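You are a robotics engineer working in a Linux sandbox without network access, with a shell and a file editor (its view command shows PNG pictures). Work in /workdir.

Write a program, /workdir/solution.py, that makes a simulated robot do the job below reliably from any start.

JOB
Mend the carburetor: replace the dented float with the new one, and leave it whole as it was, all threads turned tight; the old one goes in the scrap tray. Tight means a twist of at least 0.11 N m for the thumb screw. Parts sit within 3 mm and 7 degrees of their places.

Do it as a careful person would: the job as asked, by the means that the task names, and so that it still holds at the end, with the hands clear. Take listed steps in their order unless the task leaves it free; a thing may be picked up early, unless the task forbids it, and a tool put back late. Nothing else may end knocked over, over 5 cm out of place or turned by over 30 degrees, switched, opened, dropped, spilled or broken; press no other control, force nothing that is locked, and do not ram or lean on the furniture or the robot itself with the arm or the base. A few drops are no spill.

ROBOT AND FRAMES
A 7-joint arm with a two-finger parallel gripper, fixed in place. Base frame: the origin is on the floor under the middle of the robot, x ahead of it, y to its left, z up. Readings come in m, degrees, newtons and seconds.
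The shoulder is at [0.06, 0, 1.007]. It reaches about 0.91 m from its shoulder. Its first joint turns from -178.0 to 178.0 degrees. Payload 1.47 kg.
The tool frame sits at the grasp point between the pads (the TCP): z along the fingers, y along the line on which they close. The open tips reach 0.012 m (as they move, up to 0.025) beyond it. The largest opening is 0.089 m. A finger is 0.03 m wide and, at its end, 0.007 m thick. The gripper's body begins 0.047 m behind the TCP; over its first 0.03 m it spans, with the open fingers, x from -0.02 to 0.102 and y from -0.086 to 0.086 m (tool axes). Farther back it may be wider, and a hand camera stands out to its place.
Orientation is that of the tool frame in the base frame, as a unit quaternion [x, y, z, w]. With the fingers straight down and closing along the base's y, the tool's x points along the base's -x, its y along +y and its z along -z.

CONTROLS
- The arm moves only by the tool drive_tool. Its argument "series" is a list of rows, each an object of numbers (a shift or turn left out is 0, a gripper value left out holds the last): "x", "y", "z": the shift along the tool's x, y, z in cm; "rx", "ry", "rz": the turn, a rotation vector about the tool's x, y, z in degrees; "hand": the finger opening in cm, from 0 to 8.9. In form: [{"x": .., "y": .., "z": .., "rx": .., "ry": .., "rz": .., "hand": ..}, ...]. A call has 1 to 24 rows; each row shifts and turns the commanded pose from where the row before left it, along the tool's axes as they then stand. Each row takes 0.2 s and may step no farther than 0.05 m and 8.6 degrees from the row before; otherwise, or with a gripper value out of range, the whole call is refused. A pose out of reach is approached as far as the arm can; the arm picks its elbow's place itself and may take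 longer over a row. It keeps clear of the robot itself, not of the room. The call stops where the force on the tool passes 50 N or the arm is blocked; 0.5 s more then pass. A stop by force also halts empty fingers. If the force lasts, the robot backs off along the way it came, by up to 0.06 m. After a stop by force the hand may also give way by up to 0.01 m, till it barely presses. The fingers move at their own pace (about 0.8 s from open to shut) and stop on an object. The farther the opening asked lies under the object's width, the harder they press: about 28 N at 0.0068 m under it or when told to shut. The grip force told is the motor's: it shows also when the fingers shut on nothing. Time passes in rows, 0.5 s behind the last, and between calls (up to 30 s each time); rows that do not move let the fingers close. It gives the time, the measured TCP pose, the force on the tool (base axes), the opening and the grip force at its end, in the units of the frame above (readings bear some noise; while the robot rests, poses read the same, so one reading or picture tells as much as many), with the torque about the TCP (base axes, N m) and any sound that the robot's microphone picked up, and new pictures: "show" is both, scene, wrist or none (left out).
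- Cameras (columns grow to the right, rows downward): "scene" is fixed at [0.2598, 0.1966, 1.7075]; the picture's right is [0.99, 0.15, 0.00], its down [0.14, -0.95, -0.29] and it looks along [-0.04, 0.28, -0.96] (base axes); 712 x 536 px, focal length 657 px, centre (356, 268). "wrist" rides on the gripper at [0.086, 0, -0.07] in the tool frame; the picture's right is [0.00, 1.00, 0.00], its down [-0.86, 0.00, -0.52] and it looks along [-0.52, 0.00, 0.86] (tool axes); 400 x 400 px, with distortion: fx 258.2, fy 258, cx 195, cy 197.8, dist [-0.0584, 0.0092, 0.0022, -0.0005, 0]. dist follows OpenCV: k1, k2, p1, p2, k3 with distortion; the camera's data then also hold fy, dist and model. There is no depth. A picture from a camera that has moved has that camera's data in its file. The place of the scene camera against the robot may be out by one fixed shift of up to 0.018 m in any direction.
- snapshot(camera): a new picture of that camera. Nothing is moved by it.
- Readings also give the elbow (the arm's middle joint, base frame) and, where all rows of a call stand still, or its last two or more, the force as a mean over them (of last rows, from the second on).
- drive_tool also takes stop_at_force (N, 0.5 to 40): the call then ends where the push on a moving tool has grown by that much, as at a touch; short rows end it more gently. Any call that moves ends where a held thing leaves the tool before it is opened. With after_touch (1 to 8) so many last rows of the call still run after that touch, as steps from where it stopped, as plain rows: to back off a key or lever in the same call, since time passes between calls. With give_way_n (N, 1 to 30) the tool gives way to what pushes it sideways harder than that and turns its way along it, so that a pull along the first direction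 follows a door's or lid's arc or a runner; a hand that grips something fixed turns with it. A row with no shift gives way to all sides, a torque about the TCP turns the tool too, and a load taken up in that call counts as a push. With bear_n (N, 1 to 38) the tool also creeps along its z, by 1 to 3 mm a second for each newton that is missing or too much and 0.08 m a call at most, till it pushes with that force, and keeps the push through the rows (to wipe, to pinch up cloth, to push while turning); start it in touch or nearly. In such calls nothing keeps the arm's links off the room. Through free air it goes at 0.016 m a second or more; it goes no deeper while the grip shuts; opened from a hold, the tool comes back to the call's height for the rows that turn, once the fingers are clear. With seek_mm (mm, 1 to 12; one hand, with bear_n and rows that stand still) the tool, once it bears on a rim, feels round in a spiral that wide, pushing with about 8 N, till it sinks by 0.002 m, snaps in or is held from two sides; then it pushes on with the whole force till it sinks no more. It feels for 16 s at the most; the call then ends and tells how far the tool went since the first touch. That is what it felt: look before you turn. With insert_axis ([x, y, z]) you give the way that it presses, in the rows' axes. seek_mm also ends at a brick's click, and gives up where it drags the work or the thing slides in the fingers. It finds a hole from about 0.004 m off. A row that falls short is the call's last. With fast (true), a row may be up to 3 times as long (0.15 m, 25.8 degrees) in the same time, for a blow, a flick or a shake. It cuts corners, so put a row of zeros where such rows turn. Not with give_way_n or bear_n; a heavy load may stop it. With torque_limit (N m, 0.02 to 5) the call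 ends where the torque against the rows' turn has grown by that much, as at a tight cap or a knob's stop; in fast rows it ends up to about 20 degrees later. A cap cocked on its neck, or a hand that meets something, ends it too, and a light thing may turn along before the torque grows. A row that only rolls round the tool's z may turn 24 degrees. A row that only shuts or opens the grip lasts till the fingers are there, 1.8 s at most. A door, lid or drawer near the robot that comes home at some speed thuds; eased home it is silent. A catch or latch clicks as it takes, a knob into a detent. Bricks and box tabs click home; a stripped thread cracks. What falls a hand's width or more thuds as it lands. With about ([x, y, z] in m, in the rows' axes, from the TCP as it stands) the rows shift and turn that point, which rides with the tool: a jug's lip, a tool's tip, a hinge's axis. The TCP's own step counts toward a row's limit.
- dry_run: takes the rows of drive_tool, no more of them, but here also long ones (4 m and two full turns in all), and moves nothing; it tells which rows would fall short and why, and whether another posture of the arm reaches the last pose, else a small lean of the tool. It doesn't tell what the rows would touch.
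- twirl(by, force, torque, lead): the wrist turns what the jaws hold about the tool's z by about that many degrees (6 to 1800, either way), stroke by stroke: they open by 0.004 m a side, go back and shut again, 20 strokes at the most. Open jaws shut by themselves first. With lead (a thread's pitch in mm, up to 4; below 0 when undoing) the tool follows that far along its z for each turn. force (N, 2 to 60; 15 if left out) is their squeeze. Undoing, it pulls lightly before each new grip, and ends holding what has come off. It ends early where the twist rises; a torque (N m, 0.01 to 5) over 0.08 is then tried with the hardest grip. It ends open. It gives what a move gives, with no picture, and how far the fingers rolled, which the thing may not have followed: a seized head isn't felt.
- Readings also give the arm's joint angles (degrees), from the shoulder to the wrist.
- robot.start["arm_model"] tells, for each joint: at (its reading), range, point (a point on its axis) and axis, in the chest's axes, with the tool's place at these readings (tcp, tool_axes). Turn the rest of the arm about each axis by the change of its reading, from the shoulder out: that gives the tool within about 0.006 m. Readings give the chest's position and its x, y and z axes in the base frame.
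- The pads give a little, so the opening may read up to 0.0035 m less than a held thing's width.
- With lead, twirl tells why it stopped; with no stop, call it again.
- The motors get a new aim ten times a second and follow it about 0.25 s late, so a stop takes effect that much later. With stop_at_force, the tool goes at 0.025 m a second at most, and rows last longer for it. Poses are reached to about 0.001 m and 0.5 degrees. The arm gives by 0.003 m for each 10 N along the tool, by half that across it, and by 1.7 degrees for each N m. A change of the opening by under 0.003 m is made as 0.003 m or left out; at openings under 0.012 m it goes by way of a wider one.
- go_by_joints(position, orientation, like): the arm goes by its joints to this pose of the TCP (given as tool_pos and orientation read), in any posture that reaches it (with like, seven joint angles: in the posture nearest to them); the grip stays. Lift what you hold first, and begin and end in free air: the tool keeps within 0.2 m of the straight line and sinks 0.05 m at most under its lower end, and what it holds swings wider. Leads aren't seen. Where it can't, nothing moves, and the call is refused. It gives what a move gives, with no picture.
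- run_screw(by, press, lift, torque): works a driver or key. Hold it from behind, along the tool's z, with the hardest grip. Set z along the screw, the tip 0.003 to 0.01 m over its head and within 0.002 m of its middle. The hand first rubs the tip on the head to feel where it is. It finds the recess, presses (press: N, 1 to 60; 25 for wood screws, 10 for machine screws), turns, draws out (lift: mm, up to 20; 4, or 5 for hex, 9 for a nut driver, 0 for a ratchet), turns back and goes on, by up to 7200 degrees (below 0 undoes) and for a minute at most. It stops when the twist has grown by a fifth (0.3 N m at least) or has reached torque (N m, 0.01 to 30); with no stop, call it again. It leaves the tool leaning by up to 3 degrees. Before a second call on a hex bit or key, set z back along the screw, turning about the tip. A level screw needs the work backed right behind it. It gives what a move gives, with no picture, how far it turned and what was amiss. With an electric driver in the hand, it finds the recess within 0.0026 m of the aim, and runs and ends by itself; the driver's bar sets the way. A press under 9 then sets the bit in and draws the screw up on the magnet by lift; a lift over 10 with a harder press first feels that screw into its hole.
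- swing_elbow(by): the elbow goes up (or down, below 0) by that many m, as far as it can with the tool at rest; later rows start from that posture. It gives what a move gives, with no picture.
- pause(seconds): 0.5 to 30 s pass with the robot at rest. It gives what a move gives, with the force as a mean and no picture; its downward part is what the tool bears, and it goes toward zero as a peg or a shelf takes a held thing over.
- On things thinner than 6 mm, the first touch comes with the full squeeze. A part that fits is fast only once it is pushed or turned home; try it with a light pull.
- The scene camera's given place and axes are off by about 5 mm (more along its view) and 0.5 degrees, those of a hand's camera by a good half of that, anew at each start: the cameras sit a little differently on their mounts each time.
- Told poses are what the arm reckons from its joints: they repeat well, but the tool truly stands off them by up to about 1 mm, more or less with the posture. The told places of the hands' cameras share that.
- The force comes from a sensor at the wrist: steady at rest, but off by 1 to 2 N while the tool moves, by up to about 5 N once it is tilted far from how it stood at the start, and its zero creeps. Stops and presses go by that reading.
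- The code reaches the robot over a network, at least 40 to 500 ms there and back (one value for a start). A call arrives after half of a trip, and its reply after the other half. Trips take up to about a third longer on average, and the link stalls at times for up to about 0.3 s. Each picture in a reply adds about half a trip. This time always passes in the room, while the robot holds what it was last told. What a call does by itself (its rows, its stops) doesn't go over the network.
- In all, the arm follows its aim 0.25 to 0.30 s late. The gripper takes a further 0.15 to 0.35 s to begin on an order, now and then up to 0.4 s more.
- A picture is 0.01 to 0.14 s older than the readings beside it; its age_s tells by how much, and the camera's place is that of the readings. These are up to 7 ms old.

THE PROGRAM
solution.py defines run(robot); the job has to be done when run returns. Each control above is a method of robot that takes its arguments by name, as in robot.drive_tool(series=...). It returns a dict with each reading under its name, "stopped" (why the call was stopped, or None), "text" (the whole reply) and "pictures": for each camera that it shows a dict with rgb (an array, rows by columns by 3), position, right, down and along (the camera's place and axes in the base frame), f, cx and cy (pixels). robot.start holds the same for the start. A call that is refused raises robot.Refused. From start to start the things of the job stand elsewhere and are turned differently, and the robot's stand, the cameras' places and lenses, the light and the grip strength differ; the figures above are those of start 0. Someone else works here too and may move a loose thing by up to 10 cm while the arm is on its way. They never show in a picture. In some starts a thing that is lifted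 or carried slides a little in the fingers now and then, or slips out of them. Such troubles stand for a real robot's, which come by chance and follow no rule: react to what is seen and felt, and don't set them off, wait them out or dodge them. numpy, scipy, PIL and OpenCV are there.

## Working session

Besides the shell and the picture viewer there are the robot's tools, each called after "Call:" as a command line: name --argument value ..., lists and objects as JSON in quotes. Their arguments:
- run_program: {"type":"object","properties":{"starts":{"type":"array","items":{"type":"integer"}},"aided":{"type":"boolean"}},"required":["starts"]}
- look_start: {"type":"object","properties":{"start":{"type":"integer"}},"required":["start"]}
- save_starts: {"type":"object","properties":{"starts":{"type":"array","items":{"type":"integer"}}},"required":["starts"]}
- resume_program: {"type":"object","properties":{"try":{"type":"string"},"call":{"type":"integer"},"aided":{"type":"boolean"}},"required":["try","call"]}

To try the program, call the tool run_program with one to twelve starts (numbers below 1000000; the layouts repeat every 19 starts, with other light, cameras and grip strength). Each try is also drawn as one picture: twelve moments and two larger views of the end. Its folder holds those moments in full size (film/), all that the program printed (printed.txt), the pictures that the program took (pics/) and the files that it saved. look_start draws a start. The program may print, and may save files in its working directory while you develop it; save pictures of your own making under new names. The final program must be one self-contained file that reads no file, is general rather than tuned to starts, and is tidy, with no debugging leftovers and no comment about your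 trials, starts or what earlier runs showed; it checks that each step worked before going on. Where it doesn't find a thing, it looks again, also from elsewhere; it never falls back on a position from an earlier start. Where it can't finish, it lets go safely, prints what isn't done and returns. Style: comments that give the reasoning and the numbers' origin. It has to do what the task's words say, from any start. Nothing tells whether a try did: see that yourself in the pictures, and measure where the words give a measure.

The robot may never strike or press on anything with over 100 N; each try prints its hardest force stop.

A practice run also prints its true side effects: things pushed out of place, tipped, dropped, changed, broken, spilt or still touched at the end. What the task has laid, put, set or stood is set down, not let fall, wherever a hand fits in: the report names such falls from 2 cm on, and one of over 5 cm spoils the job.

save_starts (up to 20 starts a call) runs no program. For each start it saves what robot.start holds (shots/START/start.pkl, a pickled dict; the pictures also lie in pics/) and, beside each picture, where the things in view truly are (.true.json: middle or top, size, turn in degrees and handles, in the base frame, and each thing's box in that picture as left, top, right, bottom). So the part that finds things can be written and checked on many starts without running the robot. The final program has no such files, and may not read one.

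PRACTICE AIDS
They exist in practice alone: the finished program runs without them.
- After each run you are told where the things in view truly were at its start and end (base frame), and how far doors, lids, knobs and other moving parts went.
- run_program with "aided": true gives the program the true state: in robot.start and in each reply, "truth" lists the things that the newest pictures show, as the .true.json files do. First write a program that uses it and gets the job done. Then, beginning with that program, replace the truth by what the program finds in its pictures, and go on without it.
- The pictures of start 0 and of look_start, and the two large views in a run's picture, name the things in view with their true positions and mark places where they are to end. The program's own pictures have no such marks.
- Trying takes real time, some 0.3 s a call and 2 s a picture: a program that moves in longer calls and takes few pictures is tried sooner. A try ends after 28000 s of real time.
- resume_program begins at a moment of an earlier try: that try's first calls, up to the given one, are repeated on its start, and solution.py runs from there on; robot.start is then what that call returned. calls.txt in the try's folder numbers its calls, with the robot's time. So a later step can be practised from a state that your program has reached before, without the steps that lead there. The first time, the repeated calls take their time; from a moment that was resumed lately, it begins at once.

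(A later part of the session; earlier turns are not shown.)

```bash
cd /workdir && wc -l src/*.py && cat src/00_head.py src/10_geometry.py src/20_parts.py
```

```text
    7 src/00_head.py
  116 src/10_geometry.py
  174 src/20_parts.py
  373 src/30_vision.py
  154 src/40_arm.py
  182 src/50_room.py
  287 src/60_finding.py
  496 src/70_handling.py
   74 src/80_job.py
 1863 total
"""Replaces the dented float of a carburetor with a new one.

The hand camera is calibrated on the carburetor itself, and every part is placed by fitting its shape to the edges in
pictures. One routine, Handler.bring, moves each part: it finds it, picks a grip for which the hand has room at both
ends, sets it down by touch, and looks whether it is in place. After any mishap (a part moved, slid or dropped) it
starts over from wherever the part then is.
"""
import itertools
from collections import namedtuple
from contextlib import suppress
from dataclasses import dataclass
from functools import cached_property, lru_cache

import cv2
import numpy as np
from scipy.fft import fft2, ifft2
from scipy.ndimage import gaussian_filter
from scipy.optimize import least_squares
from scipy.spatial import ConvexHull
from scipy.spatial.transform import Rotation

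MM = 0.001
UP = np.array([0.0, 0.0, 1.0])


class Trouble(Exception):
    """A step did not work; the caller looks again and tries anew."""


class Cramped(Trouble):
    """In its present grip the part cannot be put where it should go."""


class Stuck(Trouble):
    """The part does not go down into its place."""


class OutOfReach(Trouble):
    """The arm cannot take the hand where it should go."""


class Lost(Trouble):
    """A thing was not found anywhere."""


# --------------------------------------------------------------------------
# Poses (4 x 4 matrices, metres and degrees)
# --------------------------------------------------------------------------

def pose(x=0.0, y=0.0, z=0.0, yaw=0.0, pitch=0.0, roll=0.0):
    return frame(Rotation.from_euler("ZYX", [yaw, pitch, roll], degrees=True).as_matrix(), [x, y, z])


def frame(axes, origin):
    T = np.eye(4)
    T[:3, :3], T[:3, 3] = axes, origin
    return T


def inverse(T):
    return frame(T[:3, :3].T, -T[:3, :3].T @ T[:3, 3])


def place(T, points):
    return np.asarray(points, float) @ T[:3, :3].T + T[:3, 3]


def shifted(T, by):
    return frame(T[:3, :3], T[:3, 3] + by)


def at_height(T, z):
    return shifted(T, (z - T[2, 3]) * UP)


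def at_height_all(points, z):
    return points * (1, 1, 0) + z * UP


def turn_matrix(rotation_vector):
    return Rotation.from_rotvec(rotation_vector).as_matrix()


def turn_vector(axes):
    return Rotation.from_matrix(axes).as_rotvec()


def wrap(angle):
    return (angle + 180.0) % 360.0 - 180.0


def bearing(v):
    return np.degrees(np.arctan2(v[1], v[0]))


def lean(T):
    """Angle between a part's z and the vertical."""
    return np.degrees(np.arccos(np.clip(T[2, 2], -1.0, 1.0)))


def apart(A, B):
    """Distance and angle between two poses."""
    return np.linalg.norm(A[:3, 3] - B[:3, 3]), np.degrees(np.linalg.norm(turn_vector(A[:3, :3].T @ B[:3, :3])))


def between(A, B, share):
    return frame(A[:3, :3] @ turn_matrix(share * turn_vector(A[:3, :3].T @ B[:3, :3])),
                 A[:3, 3] + share * (B[:3, 3] - A[:3, 3]))


def turned_up(direction):
    """The smallest turn that makes a direction point up."""
    axis = np.cross(direction, UP)
    angle = np.arctan2(np.linalg.norm(axis), np.dot(direction, UP))
    axis = axis / np.linalg.norm(axis) if np.linalg.norm(axis) > 1e-9 else np.array([1.0, 0.0, 0.0])
    return frame(turn_matrix(axis * angle), np.zeros(3))


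def hand_down(position, side, tilt=0.0):
    """Fingers down, the camera towards the bearing `side`. A tilt of 31 degrees makes it look straight down."""
    return pose(*position, yaw=side, roll=180.0) @ pose(pitch=tilt)


# --------------------------------------------------------------------------
# Shapes. Sizes are in mm, measured on the parts in rectified pictures and by touch.
# --------------------------------------------------------------------------

def outline(half_x, half_y, radius, z, x=0.0, y=0.0, steps=6):
    """Corners of a rounded rectangle (or a circle), anticlockwise."""
    corners = []
    for k, (sx, sy) in enumerate([(1, 1), (-1, 1), (-1, -1), (1, -1)]):
        a = np.radians(90 * k + np.linspace(1, 89, steps))
        corners.append(np.c_[x + sx * (half_x - radius) + radius * np.cos(a),
                             y + sy * (half_y - radius) + radius * np.sin(a), np.full(steps, z)])
    return np.vstack(corners) * MM


def circle(radius, z, x=0.0, y=0.0):
    return outline(radius, radius, radius, z, x, y)


def prism(half_x, half_y, radius, z0, z1, x=0.0, y=0.0, bevel=0.0):
    """An upright prism with rounded corners; `bevel` rounds its upper and lower edges."""
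    rings = []
    for a in np.radians([0, 30, 60, 90] if bevel else [0]):
        inset, drop = bevel * (1 - np.cos(a)), bevel * (1 - np.sin(a))
        rings += [outline(half_x - inset, half_y - inset, radius - inset, z, x, y) for z in (z0 + drop, z1 - drop)]
    return np.vstack(rings)


def cylinder(radius, z0, z1, x=0.0, y=0.0):
    return prism(radius, radius, radius, z0, z1, x, y)


def box(x0, x1, y0, y1, z0, z1):
    return np.array(list(itertools.product((x0, x1), (y0, y1), (z0, z1)))) * MM


class Solid:
    """A convex body. `cue` names the colour measure that is high inside its silhouette; without one it only hides."""

    def __init__(self, points, cue=None):
        self.points, self.cue = points, cue
        self.faces = np.unique(ConvexHull(points).equations.round(6), axis=0)

    def hides(self, eye, points, slack):
        """Which sight lines from the eye to the points run through the body, grown by `slack`."""
        normals, offsets = self.faces[:, :3], self.faces[:, 3] - slack
        start, rate = normals @ eye + offsets, (points - eye) @ normals.T
        share = -start / np.where(np.abs(rate) < 1e-9, 1e-9, rate)
        enter = np.where(rate < 0, share, 0.0).max(axis=1)
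        leave = np.where(rate >= 0, share, 1.0).min(axis=1)
        return enter < np.minimum(leave, 1.0)

    def distance(self, points):
        """Distance to the farthest face plane: negative inside, never more than the true distance outside."""
        return (points @ self.faces[:, :3].T + self.faces[:, 3]).max(axis=1)


@dataclass(eq=False)
class Shape:
    name: str
    solids: list
    rims: list = ()         # level closed curves, each with the cue that is high inside it
    cue: str = None         # the colour by which it is searched for
    ups: list = (UP,)       # its own directions that can point up when it lies still, the handiest first
    pinches: list = ()      # places between two parallel faces: middle (mm), closing line, width (mm), dislike
    turns: int = 1          # it looks the same this many times in a turn about its z
    drab: bool = False      # its colour is too near the bench's or the floor's to search by

    @cached_property
    def points(self):
        return np.vstack([solid.points for solid in self.solids])

    @cached_property
    def inner(self):
        """Points well inside its two main bodies, where its colour is sampled."""
        return np.vstack([share * solid.points + (1 - share) * solid.points.mean(axis=0)
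                          for solid in self.solids[:2] for share in (0.4, 0.8)])

    def bottom(self, T):
        return place(T, self.points)[:, 2].min()

    def stood(self, T, level):
        """The pose T, raised or lowered until the shape touches that level."""
        return shifted(T, (level - self.bottom(T)) * UP)

    def settled(self, T):
        """How it would lie when let go in the pose T: the index in `ups`, the pose, and how far it has to tip."""
        tips = [(lean(S @ inverse(turned_up(up))), k, S) for k, up in enumerate(self.ups) for S in self.alike(T)]
        tip, k, S = min(tips, key=lambda option: option[0])
        return k, frame(turned_up(S[:3, :3] @ self.ups[k])[:3, :3] @ S[:3, :3], T[:3, 3]), tip

    def alike(self, T):
        return [T @ pose(yaw=360.0 * k / self.turns) for k in range(self.turns)]


X, Y, Z = np.eye(3)

# The carburetor's frame: origin in the middle of the body's top face, x along the two screws, y towards the barrels.
BENCH_Z = -115 * MM
SCREW_HOLES = [(50, -40), (-50, -40)]
DOWELS = [(50, 10), (-50, 48)]
BOWL_RIM = np.array([(40, 0, 0), (-40, 0, 0), (-40, -16, 0), (-47.5, -16, 0), (-47.5, -32, 0), (-40, -32, 0),
                     (-40, -51.7, 0), (40, -51.7, 0), (40, -32, 0), (47.5, -32, 0), (47.5, -16, 0), (40, -16, 0)]) * MM

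BODY = Shape("carburetor body",
             [Solid(prism(59.2, 59.2, 9, -12, -0.2), "any")] + [Solid(cylinder(3, 0, 6, *d)) for d in DOWELS],
             [(BOWL_RIM, "dark")] + [(circle(18, 0, x, 31), "dark") for x in (-20, 20)]
             + [(circle(2.8, 0, *h), "dark") for h in SCREW_HOLES], cue="olive")

# The air horn is the bowl's lid: a plate with a throat, by which it is carried, and a dome.
HORN = Shape("air horn",
             [Solid(prism(60, 60, 8, 0, 6.3, bevel=2), "any"), Solid(prism(42, 24, 9.6, 6, 36.7, 0, 31), "any"),
              Solid(prism(19, 14, 5, 6, 21, 0, -24))],
             [(outline(38, 20, 7, 36.7, 0, 31), "any")] + [(circle(3.5, 6, *h), "dark") for h in SCREW_HOLES + DOWELS],
             cue="olive", pinches=[((0, 31, 24.5), Y, 48, 0)], drab=True)

# A screw's origin is the middle of its knurled head, so that it is the same in a grip whichever way it points.
SCREW = Shape("thumb screw",
              [Solid(cylinder(9.8, -6, 6), "red"), Solid(cylinder(6.5, -12, -6), "red"),
               Solid(cylinder(2.4, -26, -12), "red")],
              cue="red", ups=(X, -Z), turns=24,
              pinches=[((0, 0, 0), Y, 20, 0), ((0, 0, -3), Y, 20, 15), ((0, 0, -10), Z, 32.5, 40)])
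# Heights of the head's middle: tight and standing on its thread's start (over the body), parked (over the bench).
SCREW_TIGHT_Z, SCREW_START_Z, SCREW_PARKED_Z = 18 * MM, 24.5 * MM, 30 * MM
SCREW_PITCH = 1 * MM
# Half as much again as the 0.11 N m that the job asks for, as a margin for the torque sensor's noise.
TIGHT = 0.17

# The baffle is a bar with a knob; its origin is the middle of the knob.
BAFFLE = Shape("baffle",
               [Solid(box(-46.4, 46.4, -7, 7, -12, -8), "any"), Solid(box(-10.9, 10.9, -7, 7, -8, 8), "any")],
               [(outline(46.4, 7, 0.2, -8), "pale"), (outline(10.9, 7, 0.2, 8), "pale")],
               cue="pale", ups=(Z, Y, -Z), pinches=[((0, 0, 1), X, 22, 0), ((0, 0, -2), Y, 14, 0)], turns=2)
BAFFLE_HOME = pose(0, -24 * MM, 6.6 * MM)


def float_shape(name, cue, edges):
    """A float's origin is the middle of its body; its hinge pin lies towards +y, above the middle."""
    return Shape(name, [Solid(prism(20.8, 13.8, 5, -10.3, 10.3, bevel=3.6), edges),
                        Solid(box(-7, 7, 14, 24.3, 2, 3.4), edges),
                        Solid(cylinder(1.3, -18.3, 18.3, 2.7, 25.6)[:, ::-1], "pale")],
                 cue=cue, ups=(Z, Y, -Z, X, -X),
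                 pinches=[((0, 3, 0), X, 42, 0), ((0, 0, 0), Z, 20.5, 0), ((0, 6.5, 0), Y, 40.7, 60)])


NEW_FLOAT = float_shape("new float", "brass", "brass")
OLD_FLOAT = float_shape("dented float", "brown", "any")
FLOAT_HOME = pose(0, -33.6 * MM, -19.2 * MM)

# The block for the screws and the tray have their origins on the bench.
BLOCK_HOLES = [(22, 0), (-22, 0)]
BLOCK = Shape("screw block", [Solid(prism(40, 20, 4, 0, 17.8))],
              [(outline(40, 20, 4, 18), "light")] + [(circle(3.2, 18, *h), "dark") for h in BLOCK_HOLES],
              cue="pine", turns=2, drab=True)
TRAY_FLOOR = 4 * MM
TRAY = Shape("scrap tray", [Solid(np.vstack([outline(61, 46, 8, 0), outline(63.5, 48.5, 10, 28)]), "yellow")],
             cue="yellow", turns=2)


def fingertip_reach(opening):
    """How far the tips stand beyond the TCP: the fingers swing on an arc (touched on a bench)."""
    return np.interp(opening, np.array([0, 15, 28, 40, 55, 70, 89]) * MM,
                     np.array([24.3, 25.2, 25.0, 24.2, 22.2, 18.6, 12.3]) * MM)


def hand_boxes(opening):
    """The hand in the tool frame: tips, fingers and links of both sides, then palm, camera, and the round wrist."""
    tip, gap = fingertip_reach(opening) / MM, opening / MM / 2
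    side = [box(-15, 15, gap, gap + 7, tip - 8, tip), box(-15, 15, gap, gap + 14, tip - 36, tip - 8),
            box(-17, 17, gap, gap + 30, tip - 50, tip - 36), box(-19, 19, gap, gap + 42, -95, tip - 50)]
    wrist = [box(-x, x, -y, y, -260, -80) for x, y in ((40, 14), (33, 25), (25, 33), (14, 40))]
    body = [box(-22, 22, -55, 55, -140, -47), box(42, 104, -24, 24, -125, -47)]
    return side + [b * [1, -1, 1] for b in side] + body + wrist
```

```bash
cd /workdir && cat src/30_vision.py
```

```text
# --------------------------------------------------------------------------
# Pictures
# --------------------------------------------------------------------------

def tint(r, g, b):
    """How far a colour's hue lies from the bench's; its grain stays under 0.1."""
    return np.hypot(2 * np.log((r + 0.1) / (g + 0.1)), np.log((g + 0.1) / (b + 0.1)))


def brownness(r, g, b):
    """Dark and a little redder than the bench, but neither as red as a screw nor as yellow as the bowl's shadows."""
    red, yellow = np.log((r + 0.03) / (g + 0.03)), np.log((g + 0.03) / (b + 0.03))
    return np.prod(np.clip([1.6 * (1 - g), 0.6 + 8 * red, 3 - 8 * red, 2.2 - 3.2 * yellow], 0, 1), axis=0)


# Colour measures on channels divided by the bench's colour, which cancels lamp and colour cast. Each is scaled
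# so that it steps by about 1 from the bench to the material that it stands for.
CUES = {
    "red": lambda r, g, b: 2.3 * (r - g) / (r + g + 0.3),
    "yellow": lambda r, g, b: 2.5 * (g - b) / (g + b + 0.3),
    # Polished brass is yellow, but white where it mirrors the lamp.
    "brass": lambda r, g, b: np.clip(2.6 * np.maximum(g - b, -0.1) / (g + b + 0.3) + 2.0 * np.maximum(g - 1.7, 0), 0, 1),
    "brown": brownness,
    "pale": lambda r, g, b: np.clip(6.0 * (b - r) / (b + r + 0.5), -0.2, 1.2),
    "olive": lambda r, g, b: 18.0 * (g - r) / (r + g + 0.3),
    "dark": lambda r, g, b: -2.0 * np.sqrt(g),
    "light": lambda r, g, b: 3.0 * g,
    # The block is of a lighter wood than the bench; the lightness of other colours must not count.
    "pine": lambda r, g, b: 3.0 * np.minimum(g, 1 + 1 / (1 + (7 * tint(r, g, b)) ** 4) * (g - 1)),
}


def camera_pose(picture):
    u, _, vt = np.linalg.svd(np.column_stack([picture["right"], picture["down"], picture["along"]]))
    return frame(u @ vt, picture["position"])


def bench_colour(pictures):
    """The bench is the commonest warm colour: brighter than the shadows, with red > green > blue."""
    rgb = np.vstack([cv2.blur(p["rgb"], (5, 5))[::4, ::4].reshape(-1, 3) for p in pictures]).astype(float) + 1
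    chroma = np.log(rgb[:, :2] / rgb[:, 1:])
    warm = (chroma[:, 0] > 0.12) & (chroma[:, 0] < 0.5) & (chroma[:, 1] > 0.2) & (chroma[:, 1] < 0.8)
    warm &= rgb[:, 1] > 30
    return np.median(rgb[warm] if warm.sum() > 100 else rgb, axis=0)


class View:
    """A picture with its camera's pose and, for the hand's camera, the tool's pose and the fingers that hide things."""

    def __init__(self, picture, wood, camera, tool=None, opening=0.0):
        self.rgb, self.wood, self.camera, self.tool, self.opening = picture["rgb"], wood, camera, tool, opening
        self.focal = np.array([picture["f"], picture.get("fy", picture["f"])])
        self.centre = np.array([picture["cx"], picture["cy"]])
        self.distortion = np.array(picture.get("dist", np.zeros(5)), float)
        self.eye = camera[:3, 3]
        self.cues = {}

    @cached_property
    def channels(self):
        return cv2.GaussianBlur(self.rgb.astype(np.float32), (0, 0), 0.7) / self.wood.astype(np.float32)

    @cached_property
    def fingers(self):
        if self.tool is None:
            return []
        return [Solid(place(self.tool, b)) for b in hand_boxes(self.opening)[:8]]

    def cue(self, name):
        if name not in self.cues:
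            r, g, b = cv2.split(self.channels)
            self.cues[name] = (np.dstack([2.5 * np.sqrt(g), 0.7 * CUES["olive"](r, g, b), CUES["yellow"](r, g, b)])
                               if name == "any" else CUES[name](r, g, b))
        return self.cues[name]

    def project(self, points):
        local = (points - self.eye) @ self.camera[:3, :3]
        depth = np.maximum(local[..., 2], 0.005)
        x, y = np.clip(local[..., 0] / depth, -1.5, 1.5), np.clip(local[..., 1] / depth, -1.5, 1.5)
        k1, k2, p1, p2, k3 = self.distortion
        r2 = x * x + y * y
        gain = 1 + r2 * (k1 + r2 * (k2 + r2 * k3))
        return np.stack([x * gain + 2 * p1 * x * y + p2 * (r2 + 2 * x * x),
                         y * gain + p1 * (r2 + 2 * y * y) + 2 * p2 * x * y], -1) * self.focal + self.centre

    def local_rays(self, pixels):
        matrix = np.array([[self.focal[0], 0, self.centre[0]], [0, self.focal[1], self.centre[1]], [0, 0, 1]])
        flat = cv2.undistortPoints(np.asarray(pixels, float).reshape(-1, 1, 2), matrix, self.distortion)
        return np.c_[flat.reshape(-1, 2), np.ones(len(flat))]

    def on_level(self, pixels, z):
        rays = self.local_rays(pixels) @ self.camera[:3, :3].T
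        return self.eye + rays * ((z - self.eye[2]) / np.minimum(rays[:, 2], -1e-3))[:, None]

    def shows(self, points, blockers=()):
        """Which points lie in the picture, clear of its border, of the fingers and of other things."""
        height, width = self.rgb.shape[:2]
        uv = self.project(points)
        # The palm covers the lowest twentieth of the hand camera's picture.
        low = height - 4 if self.tool is None else 0.93 * height
        good = (uv[:, 0] > 3) & (uv[:, 0] < width - 4) & (uv[:, 1] > 3) & (uv[:, 1] < low)
        for solid in itertools.chain(self.fingers, blockers):
            good &= ~solid.hides(self.eye, points, 1.0 * MM)
        return good

    def read(self, image, uv):
        uv = uv.astype(np.float32)
        return cv2.remap(image, uv[..., 0], uv[..., 1], cv2.INTER_LINEAR, borderMode=cv2.BORDER_REPLICATE)

    def blobs(self, cue, level=0.5):
        """Middle pixel and pixel count of each patch of a cue."""
        mask = cv2.morphologyEx((cv2.GaussianBlur(self.cue(cue), (0, 0), 1.0) > level).astype(np.uint8),
                                cv2.MORPH_OPEN, np.ones((3, 3)))
        _, _, stats, middles = cv2.connectedComponentsWithStats(mask)
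        return list(zip(middles[1:], stats[1:, cv2.CC_STAT_AREA]))

    def colours(self, shape, T, blockers=()):
        """How much of a shape's colour shows at the visible ones of some points well inside it."""
        inner = place(T, shape.inner)
        amounts = self.read(self.cue(shape.cue), self.project(inner)[None])[0]
        return np.clip(amounts, 0, 1)[self.shows(inner, blockers)]

    def pixel_size(self, point):
        return max((point - self.eye) @ self.camera[:3, 2], 0.01) / self.focal[0]


# --------------------------------------------------------------------------
# Fitting a shape to the edges in pictures
# --------------------------------------------------------------------------

# `support` is the share of the shape's visible edges that the pictures confirm, `seen` the share that is visible,
# `colour` how much of the shape's colour shows inside them.
Fit = namedtuple("Fit", "pose support seen colour")
NO_FIT = Fit(None, 0.0, 0.0, 0.0)

# How far a fit may move a pose: along three axes (m), then about them (rad).
LYING = np.array([0.02, 0.02, 1e-5, 1e-4, 1e-4, 0.5])
LEVEL = np.array([0.02, 0.02, 0.01, 1e-4, 1e-4, 0.5])
LOOSE = np.array([0.02, 0.02, 0.01, 0.3, 0.3, 0.5])
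# Between flat pads a part slides down and turns about the closing line (tool axes). One picture can hardly tell a
# shift along the tool's x from one along its z, so x is held to what was measured before the fingers closed.
PINCHED = np.array([0.0003, 0.0005, 0.005, 0.003, 0.1, 0.003])


def along_curve(points, pixels):
    """Points every 3 pixels along a closed curve, with the unit normals on its right side in the picture."""
    step = np.roll(pixels, -1, axis=0) - pixels
    length = np.linalg.norm(step, axis=1) + 1e-9
    end = np.cumsum(length)
    count = int(np.clip(end[-1] / 3, 12, 160))
    at = (np.arange(count) + 0.5) * end[-1] / count
    k = np.searchsorted(end, at)
    share = 1 - (end[k] - at) / length[k]
    samples = points[k] + share[:, None] * (np.roll(points, -1, axis=0)[k] - points[k])
    area = np.sum(pixels[:, 0] * step[:, 1] - pixels[:, 1] * step[:, 0])
    return samples, np.sign(area) * np.c_[step[k, 1], -step[k, 0]] / length[k, None]


def visible_edges(shape, T, view, blockers):
    """For each cue, the visible edge points and their outward normals; also the count before the fingers hid any."""
    curves, eye = [], place(inverse(T), view.eye)
    for solid in shape.solids:
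        if solid.cue:
            points = place(T, solid.points)
            pixels = view.project(points)
            hull = cv2.convexHull(pixels.astype(np.float32), returnPoints=False).ravel()
            if len(hull) > 2:
                curves.append((*along_curve(points[hull], pixels[hull]), solid.cue, solid))
    for rim, cue in shape.rims:
        if eye[2] > rim[0, 2]:
            curves.append((*along_curve(place(T, rim), view.project(place(T, rim))), cue, None))
    edges, total = [], 0
    for points, normals, cue, owner in curves:
        local, keep = place(inverse(T), points), np.ones(len(points), bool)
        for solid in shape.solids:
            if owner is None:
                keep &= ~solid.hides(eye, local, -0.5 * MM)
            elif solid is not owner:
                # Against a body of the same colour a silhouette shows no edge, so the sight line is prolonged.
                behind = solid.cue == cue or solid.cue is None
                keep &= ~solid.hides(eye, eye + 2 * (local - eye) if behind else local, 0.3 * MM)
        total += keep.sum()
        keep &= view.shows(points, blockers)
        if keep.any():
            edges.append((points[keep], normals[keep], cue))
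    return edges, total


def find_edges(view, cue, pixels, normals, reach):
    """Offset along each normal to the best edge nearby, and whether it is strong enough to count."""
    steps = np.arange(-reach - 1, reach + 1.01, 0.5)
    profile = view.read(view.cue(cue), pixels[:, None] + steps[None, :, None] * normals[:, None])
    fall = profile[:, :-4] - profile[:, 4:]
    fall = np.linalg.norm(fall, axis=2) if cue == "any" else fall
    steps = steps[2:-2]
    peak = (fall[:, 1:-1] >= fall[:, :-2]) & (fall[:, 1:-1] >= fall[:, 2:])
    # Past a clear step more contrast says little, so nearness decides among strong edges.
    merit = peak * np.sqrt(np.clip(fall[:, 1:-1], 0, 1)) * np.exp(-0.5 * (steps[1:-1] / reach) ** 2)
    k, rows = merit.argmax(axis=1) + 1, np.arange(len(pixels))
    before, top, after = fall[rows, k - 1], fall[rows, k], fall[rows, k + 1]
    fine = 0.25 * (after - before) / np.maximum(2 * top - before - after, 1e-6)
    return steps[k] + np.clip(fine, -0.25, 0.25), (top > 0.15) & peak[rows, k - 1]


def colour_seen(shape, T, views, blockers=()):
    amounts = np.concatenate([view.colours(shape, T, blockers) for view in views])
    return amounts.sum() / max(len(amounts), 1)


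def fit(shape, T, views, freedom=LYING, axes=np.eye(3), reaches=(8, 6, 4, 3, 2.5), blockers=()):
    """Moves the pose T until the shape's edges lie on the pictures' edges, seeking ever fewer pixels away."""
    moved = np.zeros(6)
    for reach in (*reaches, None):
        rows, offsets, strong, total = [], [], [], 0
        for view in views:
            edges, count = visible_edges(shape, T, view, blockers)
            total += count
            for points, normals, cue in edges:
                pixels = view.project(points)
                offset, good = find_edges(view, cue, pixels, normals, reach or 2.5)
                slope = np.stack([((view.project(points + 1e-5 * a) - pixels) * normals).sum(axis=1) / 1e-5
                                  for a in np.eye(3)], axis=1)
                rows.append(np.c_[slope @ axes, np.cross(points - T[:3, 3], slope) @ axes])
                offsets.append(offset)
                strong.append(good)
        if not rows:
            return Fit(T, 0.0, 0.0, 0.0)
        rows, offsets, strong = np.vstack(rows), np.concatenate(offsets), np.concatenate(strong)
        if reach is None:
            met = strong & (np.abs(offsets) < 1.2)
            return Fit(T, met.mean(), len(met) / total, colour_seen(shape, T, views, blockers))
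        # Robust least squares, in units of the freedom, which also pulls gently back to the first guess.
        rows, step = rows * freedom, np.zeros(6)
        for scale in reach * np.array([1.0, 0.5, 0.3, 0.2]):
            weight = strong / (1 + ((offsets - rows @ step) / scale) ** 2)
            step = np.linalg.solve((rows.T * weight) @ rows + 2 * np.eye(6), rows.T @ (weight * offsets) - 2 * moved)
        moved += step
        step *= freedom
        T = frame(turn_matrix(axes @ step[3:]) @ T[:3, :3], T[:3, 3] + axes @ step[:3])


# --------------------------------------------------------------------------
# Searching a picture for a shape
# --------------------------------------------------------------------------

class Chart:
    """A picture redrawn as maps of level planes, as fine as the picture in its middle or as a shape's size needs."""

    CELLS = 400

    def __init__(self, view, height, size, blockers):
        self.view, middle = view, view.on_level([view.centre], height)[0]
        self.cell = max(view.pixel_size(middle), size / 80)
        steps = (np.arange(self.CELLS) - (self.CELLS - 1) / 2) * self.cell
        self.ground = middle + np.dstack([*np.meshgrid(steps, steps), np.zeros((self.CELLS,) * 2)])
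        shown = view.shows(self.ground[2::4, 2::4].reshape(-1, 3), blockers).reshape(self.CELLS // 4, -1)
        self.shown = np.kron(shown, np.ones((4, 4))).astype(np.float32)

    def colour_matches(self, cue, outlines, yaws):
        """For each yaw and place, how much more of a colour is inside the outlines than around them."""
        chart = np.clip(self.view.read(self.view.cue(cue), self.view.project(self.ground)), 0, 1) * self.shown
        half = int(np.hypot(*np.vstack(outlines)[:, :2].T).max() / self.cell) + 6
        offsets = np.dstack([*np.meshgrid(*[np.arange(-half, half + 1)] * 2), np.zeros((2 * half + 1,) * 2)])
        for yaw in yaws:
            stamp = np.zeros(offsets.shape[:2], np.float32)
            for curve in outlines:
                corners = place(pose(yaw=yaw), curve)[:, :2] / self.cell + half
                cv2.fillConvexPoly(stamp, np.round(corners).astype(np.int32), 1.0)
            around, across = cv2.dilate(stamp, np.ones((9, 9))) - stamp, place(pose(yaw=-yaw), offsets)
            # Inside against each side of the surroundings alone, so that the corner of a larger thing does not match.
            sides = [around * (sign * across[..., axis] > 0) for axis in (0, 1) for sign in (1, -1)]
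            mean = [cv2.filter2D(chart, -1, (k / k.sum()).astype(np.float32)) for k in [stamp] + sides]
            yield mean[0] - 0.5 * (np.max(mean[1:], axis=0) + np.mean(mean[1:], axis=0))

    def edge_matches(self, outlines, yaws):
        """For each yaw and place, the share of the outlines along which the picture has an edge."""
        fields = []
        for curve in outlines:
            chart = self.view.read(self.view.cue("any"), self.view.project(at_height_all(self.ground, curve[0, 2])))
            slope = (cv2.Sobel(chart, -1, 1, 0) + 1j * cv2.Sobel(chart, -1, 0, 1)) / 8
            # Squaring a slope doubles its angle, which makes a rise and a fall alike. The grain's slopes are 0.03.
            along = gaussian_filter((slope ** 2).sum(axis=2), 0.8)
            fields.append(self.shown * along / (np.abs(along) + 0.03 ** 2))
        spectra = fft2(np.array(fields, np.complex64))
        for yaw in yaws:
            stamps = np.zeros_like(spectra)
            for stamp, curve in zip(stamps, outlines):
                corners = place(pose(yaw=yaw), curve) / self.cell
                points, normals = along_curve(corners, corners[:, :2])
                np.add.at(stamp, tuple(np.round(points[:, 1::-1]).astype(int).T), (normals @ (1, 1j)) ** 2)
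            yield ifft2((spectra * fft2(stamps).conj()).sum(axis=0)).real / np.abs(stamps).sum()


def candidates(shape, view, level, up, count, blockers):
    """Rough poses of a shape lying on a level with its direction `up` upwards, where the picture matches it best."""
    rest = shape.stood(turned_up(up), level)
    outlines = []
    for points in (place(rest, solid.points) for solid in shape.solids[:2]):
        # From above, a body's outline is at the top of its widest part.
        hull = points[ConvexHull(points[:, :2]).vertices]
        widest = np.linalg.norm(points[:, None, :2] - hull[:, :2], axis=2).min(axis=1) < 0.1 * MM
        outlines.append(at_height_all(hull, points[widest, 2].max()))
    height, size = outlines[0][0, 2], np.ptp(shape.points, axis=0).max()
    if view.eye[2] < height + 0.03:
        return []
    chart = Chart(view, height, size, blockers)
    turns = shape.turns if abs(up[2]) > 0.9 else 1
    # From one yaw to the next the outline's ends move by three cells.
    yaws = np.arange(0, 360 / turns, min(np.degrees(6 * chart.cell / size), 15))
    matches = np.array(list(chart.edge_matches(outlines, yaws)))
    if not shape.drab:
        matches = 0.5 * (matches + np.array(list(chart.colour_matches(shape.cue, outlines, yaws))))
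    best, found = matches.max(axis=0), []
    for _ in range(count):
        row, column = np.unravel_index(best.argmax(), best.shape)
        if best[row, column] < 0.2:
            break
        cv2.circle(best, (int(column), int(row)), int(size / 2 / chart.cell) + 6, 0.0, -1)
        # The outline hardly tells how a small thing is turned, so other turns are offered too.
        yaw = yaws[matches[:, row, column].argmax()]
        found += [pose(*chart.ground[row, column, :2], yaw=yaw + more) @ rest
                  for more in range(0, 360 // turns, 45 if size < 0.05 else 180 if turns == 2 else 90)]
    return found


# --------------------------------------------------------------------------
# Calibrating the hand camera
# --------------------------------------------------------------------------

def calibrate(views):
    """The correction to the hand camera's told pose that makes matching spots in the views meet in space."""
    sift = cv2.SIFT_create(contrastThreshold=0.01)
    spots = []
    for view in views:
        grey = cv2.cvtColor(view.rgb, cv2.COLOR_RGB2GRAY)
        # The fingers travel with the camera; they fill the picture's lower corners.
        mask = np.full(grey.shape, 255, np.uint8)
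        height, width = grey.shape
        mask[int(0.55 * height):, :int(0.3 * width)] = mask[int(0.55 * height):, int(0.7 * width):] = 0
        keys, words = sift.detectAndCompute(grey, mask)
        if len(keys) > 10:
            # SIFT doubles the picture first and so tells places a quarter pixel too far right and down.
            spots.append((view, view.local_rays(np.array([k.pt for k in keys]) - 0.25), words))
    pairs = [(a.camera, b.camera, rays_a[best.queryIdx], rays_b[best.trainIdx])
             for (a, rays_a, words_a), (b, rays_b, words_b) in itertools.combinations(spots, 2)
             if np.linalg.norm(a.eye - b.eye) > 0.02
             for best, second in cv2.BFMatcher().knnMatch(words_a, words_b, k=2)
             if best.distance < 0.75 * second.distance]
    if len(pairs) < 100:
        raise Trouble("the pictures are too plain to calibrate the hand camera")

    def meet(correction, cameras_a, cameras_b, rays_a, rays_b):
        """Miss between the two sight lines in pixels, the shorter and longer one's length, their angle's cosine."""
        lines = []
        for cameras, rays in ((cameras_a, rays_a), (cameras_b, rays_b)):
            way = np.einsum("nij,nj->ni", cameras[:, :3, :3], rays @ turn_matrix(correction[3:]).T)
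            lines += [cameras[:, :3, 3] + cameras[:, :3, :3] @ correction[:3],
                      way / np.linalg.norm(way, axis=1)[:, None]]
        p, a, q, b = lines
        cos, on_a, on_b = (a * b).sum(axis=1), ((q - p) * a).sum(axis=1), ((q - p) * b).sum(axis=1)
        sin2 = np.maximum(1 - cos ** 2, 1e-9)
        s, t = (on_a - cos * on_b) / sin2, (cos * on_a - on_b) / sin2
        miss = ((q - p) * np.cross(a, b)).sum(axis=1) / np.sqrt(sin2) / np.hypot(s, t) * views[0].focal[0]
        return miss, np.minimum(s, t), np.maximum(s, t), cos

    columns = [np.array(c) for c in zip(*pairs)]
    correction = np.zeros(6)
    miss, near, far, cos = meet(correction, *columns)
    # A camera that is off by under 1 cm misses by under 15 pixels; near-parallel lines tell nothing.
    columns = [c[(np.abs(miss) < 15) & (near > 0.05) & (far < 0.6) & (cos < 0.995)] for c in columns]
    for scale in (2.0, 0.7, 0.4):
        correction = least_squares(lambda c: meet(c, *columns)[0], correction, loss="cauchy", f_scale=scale,
                                   x_scale=0.001).x
    return frame(turn_matrix(correction[3:]), correction[:3])
```

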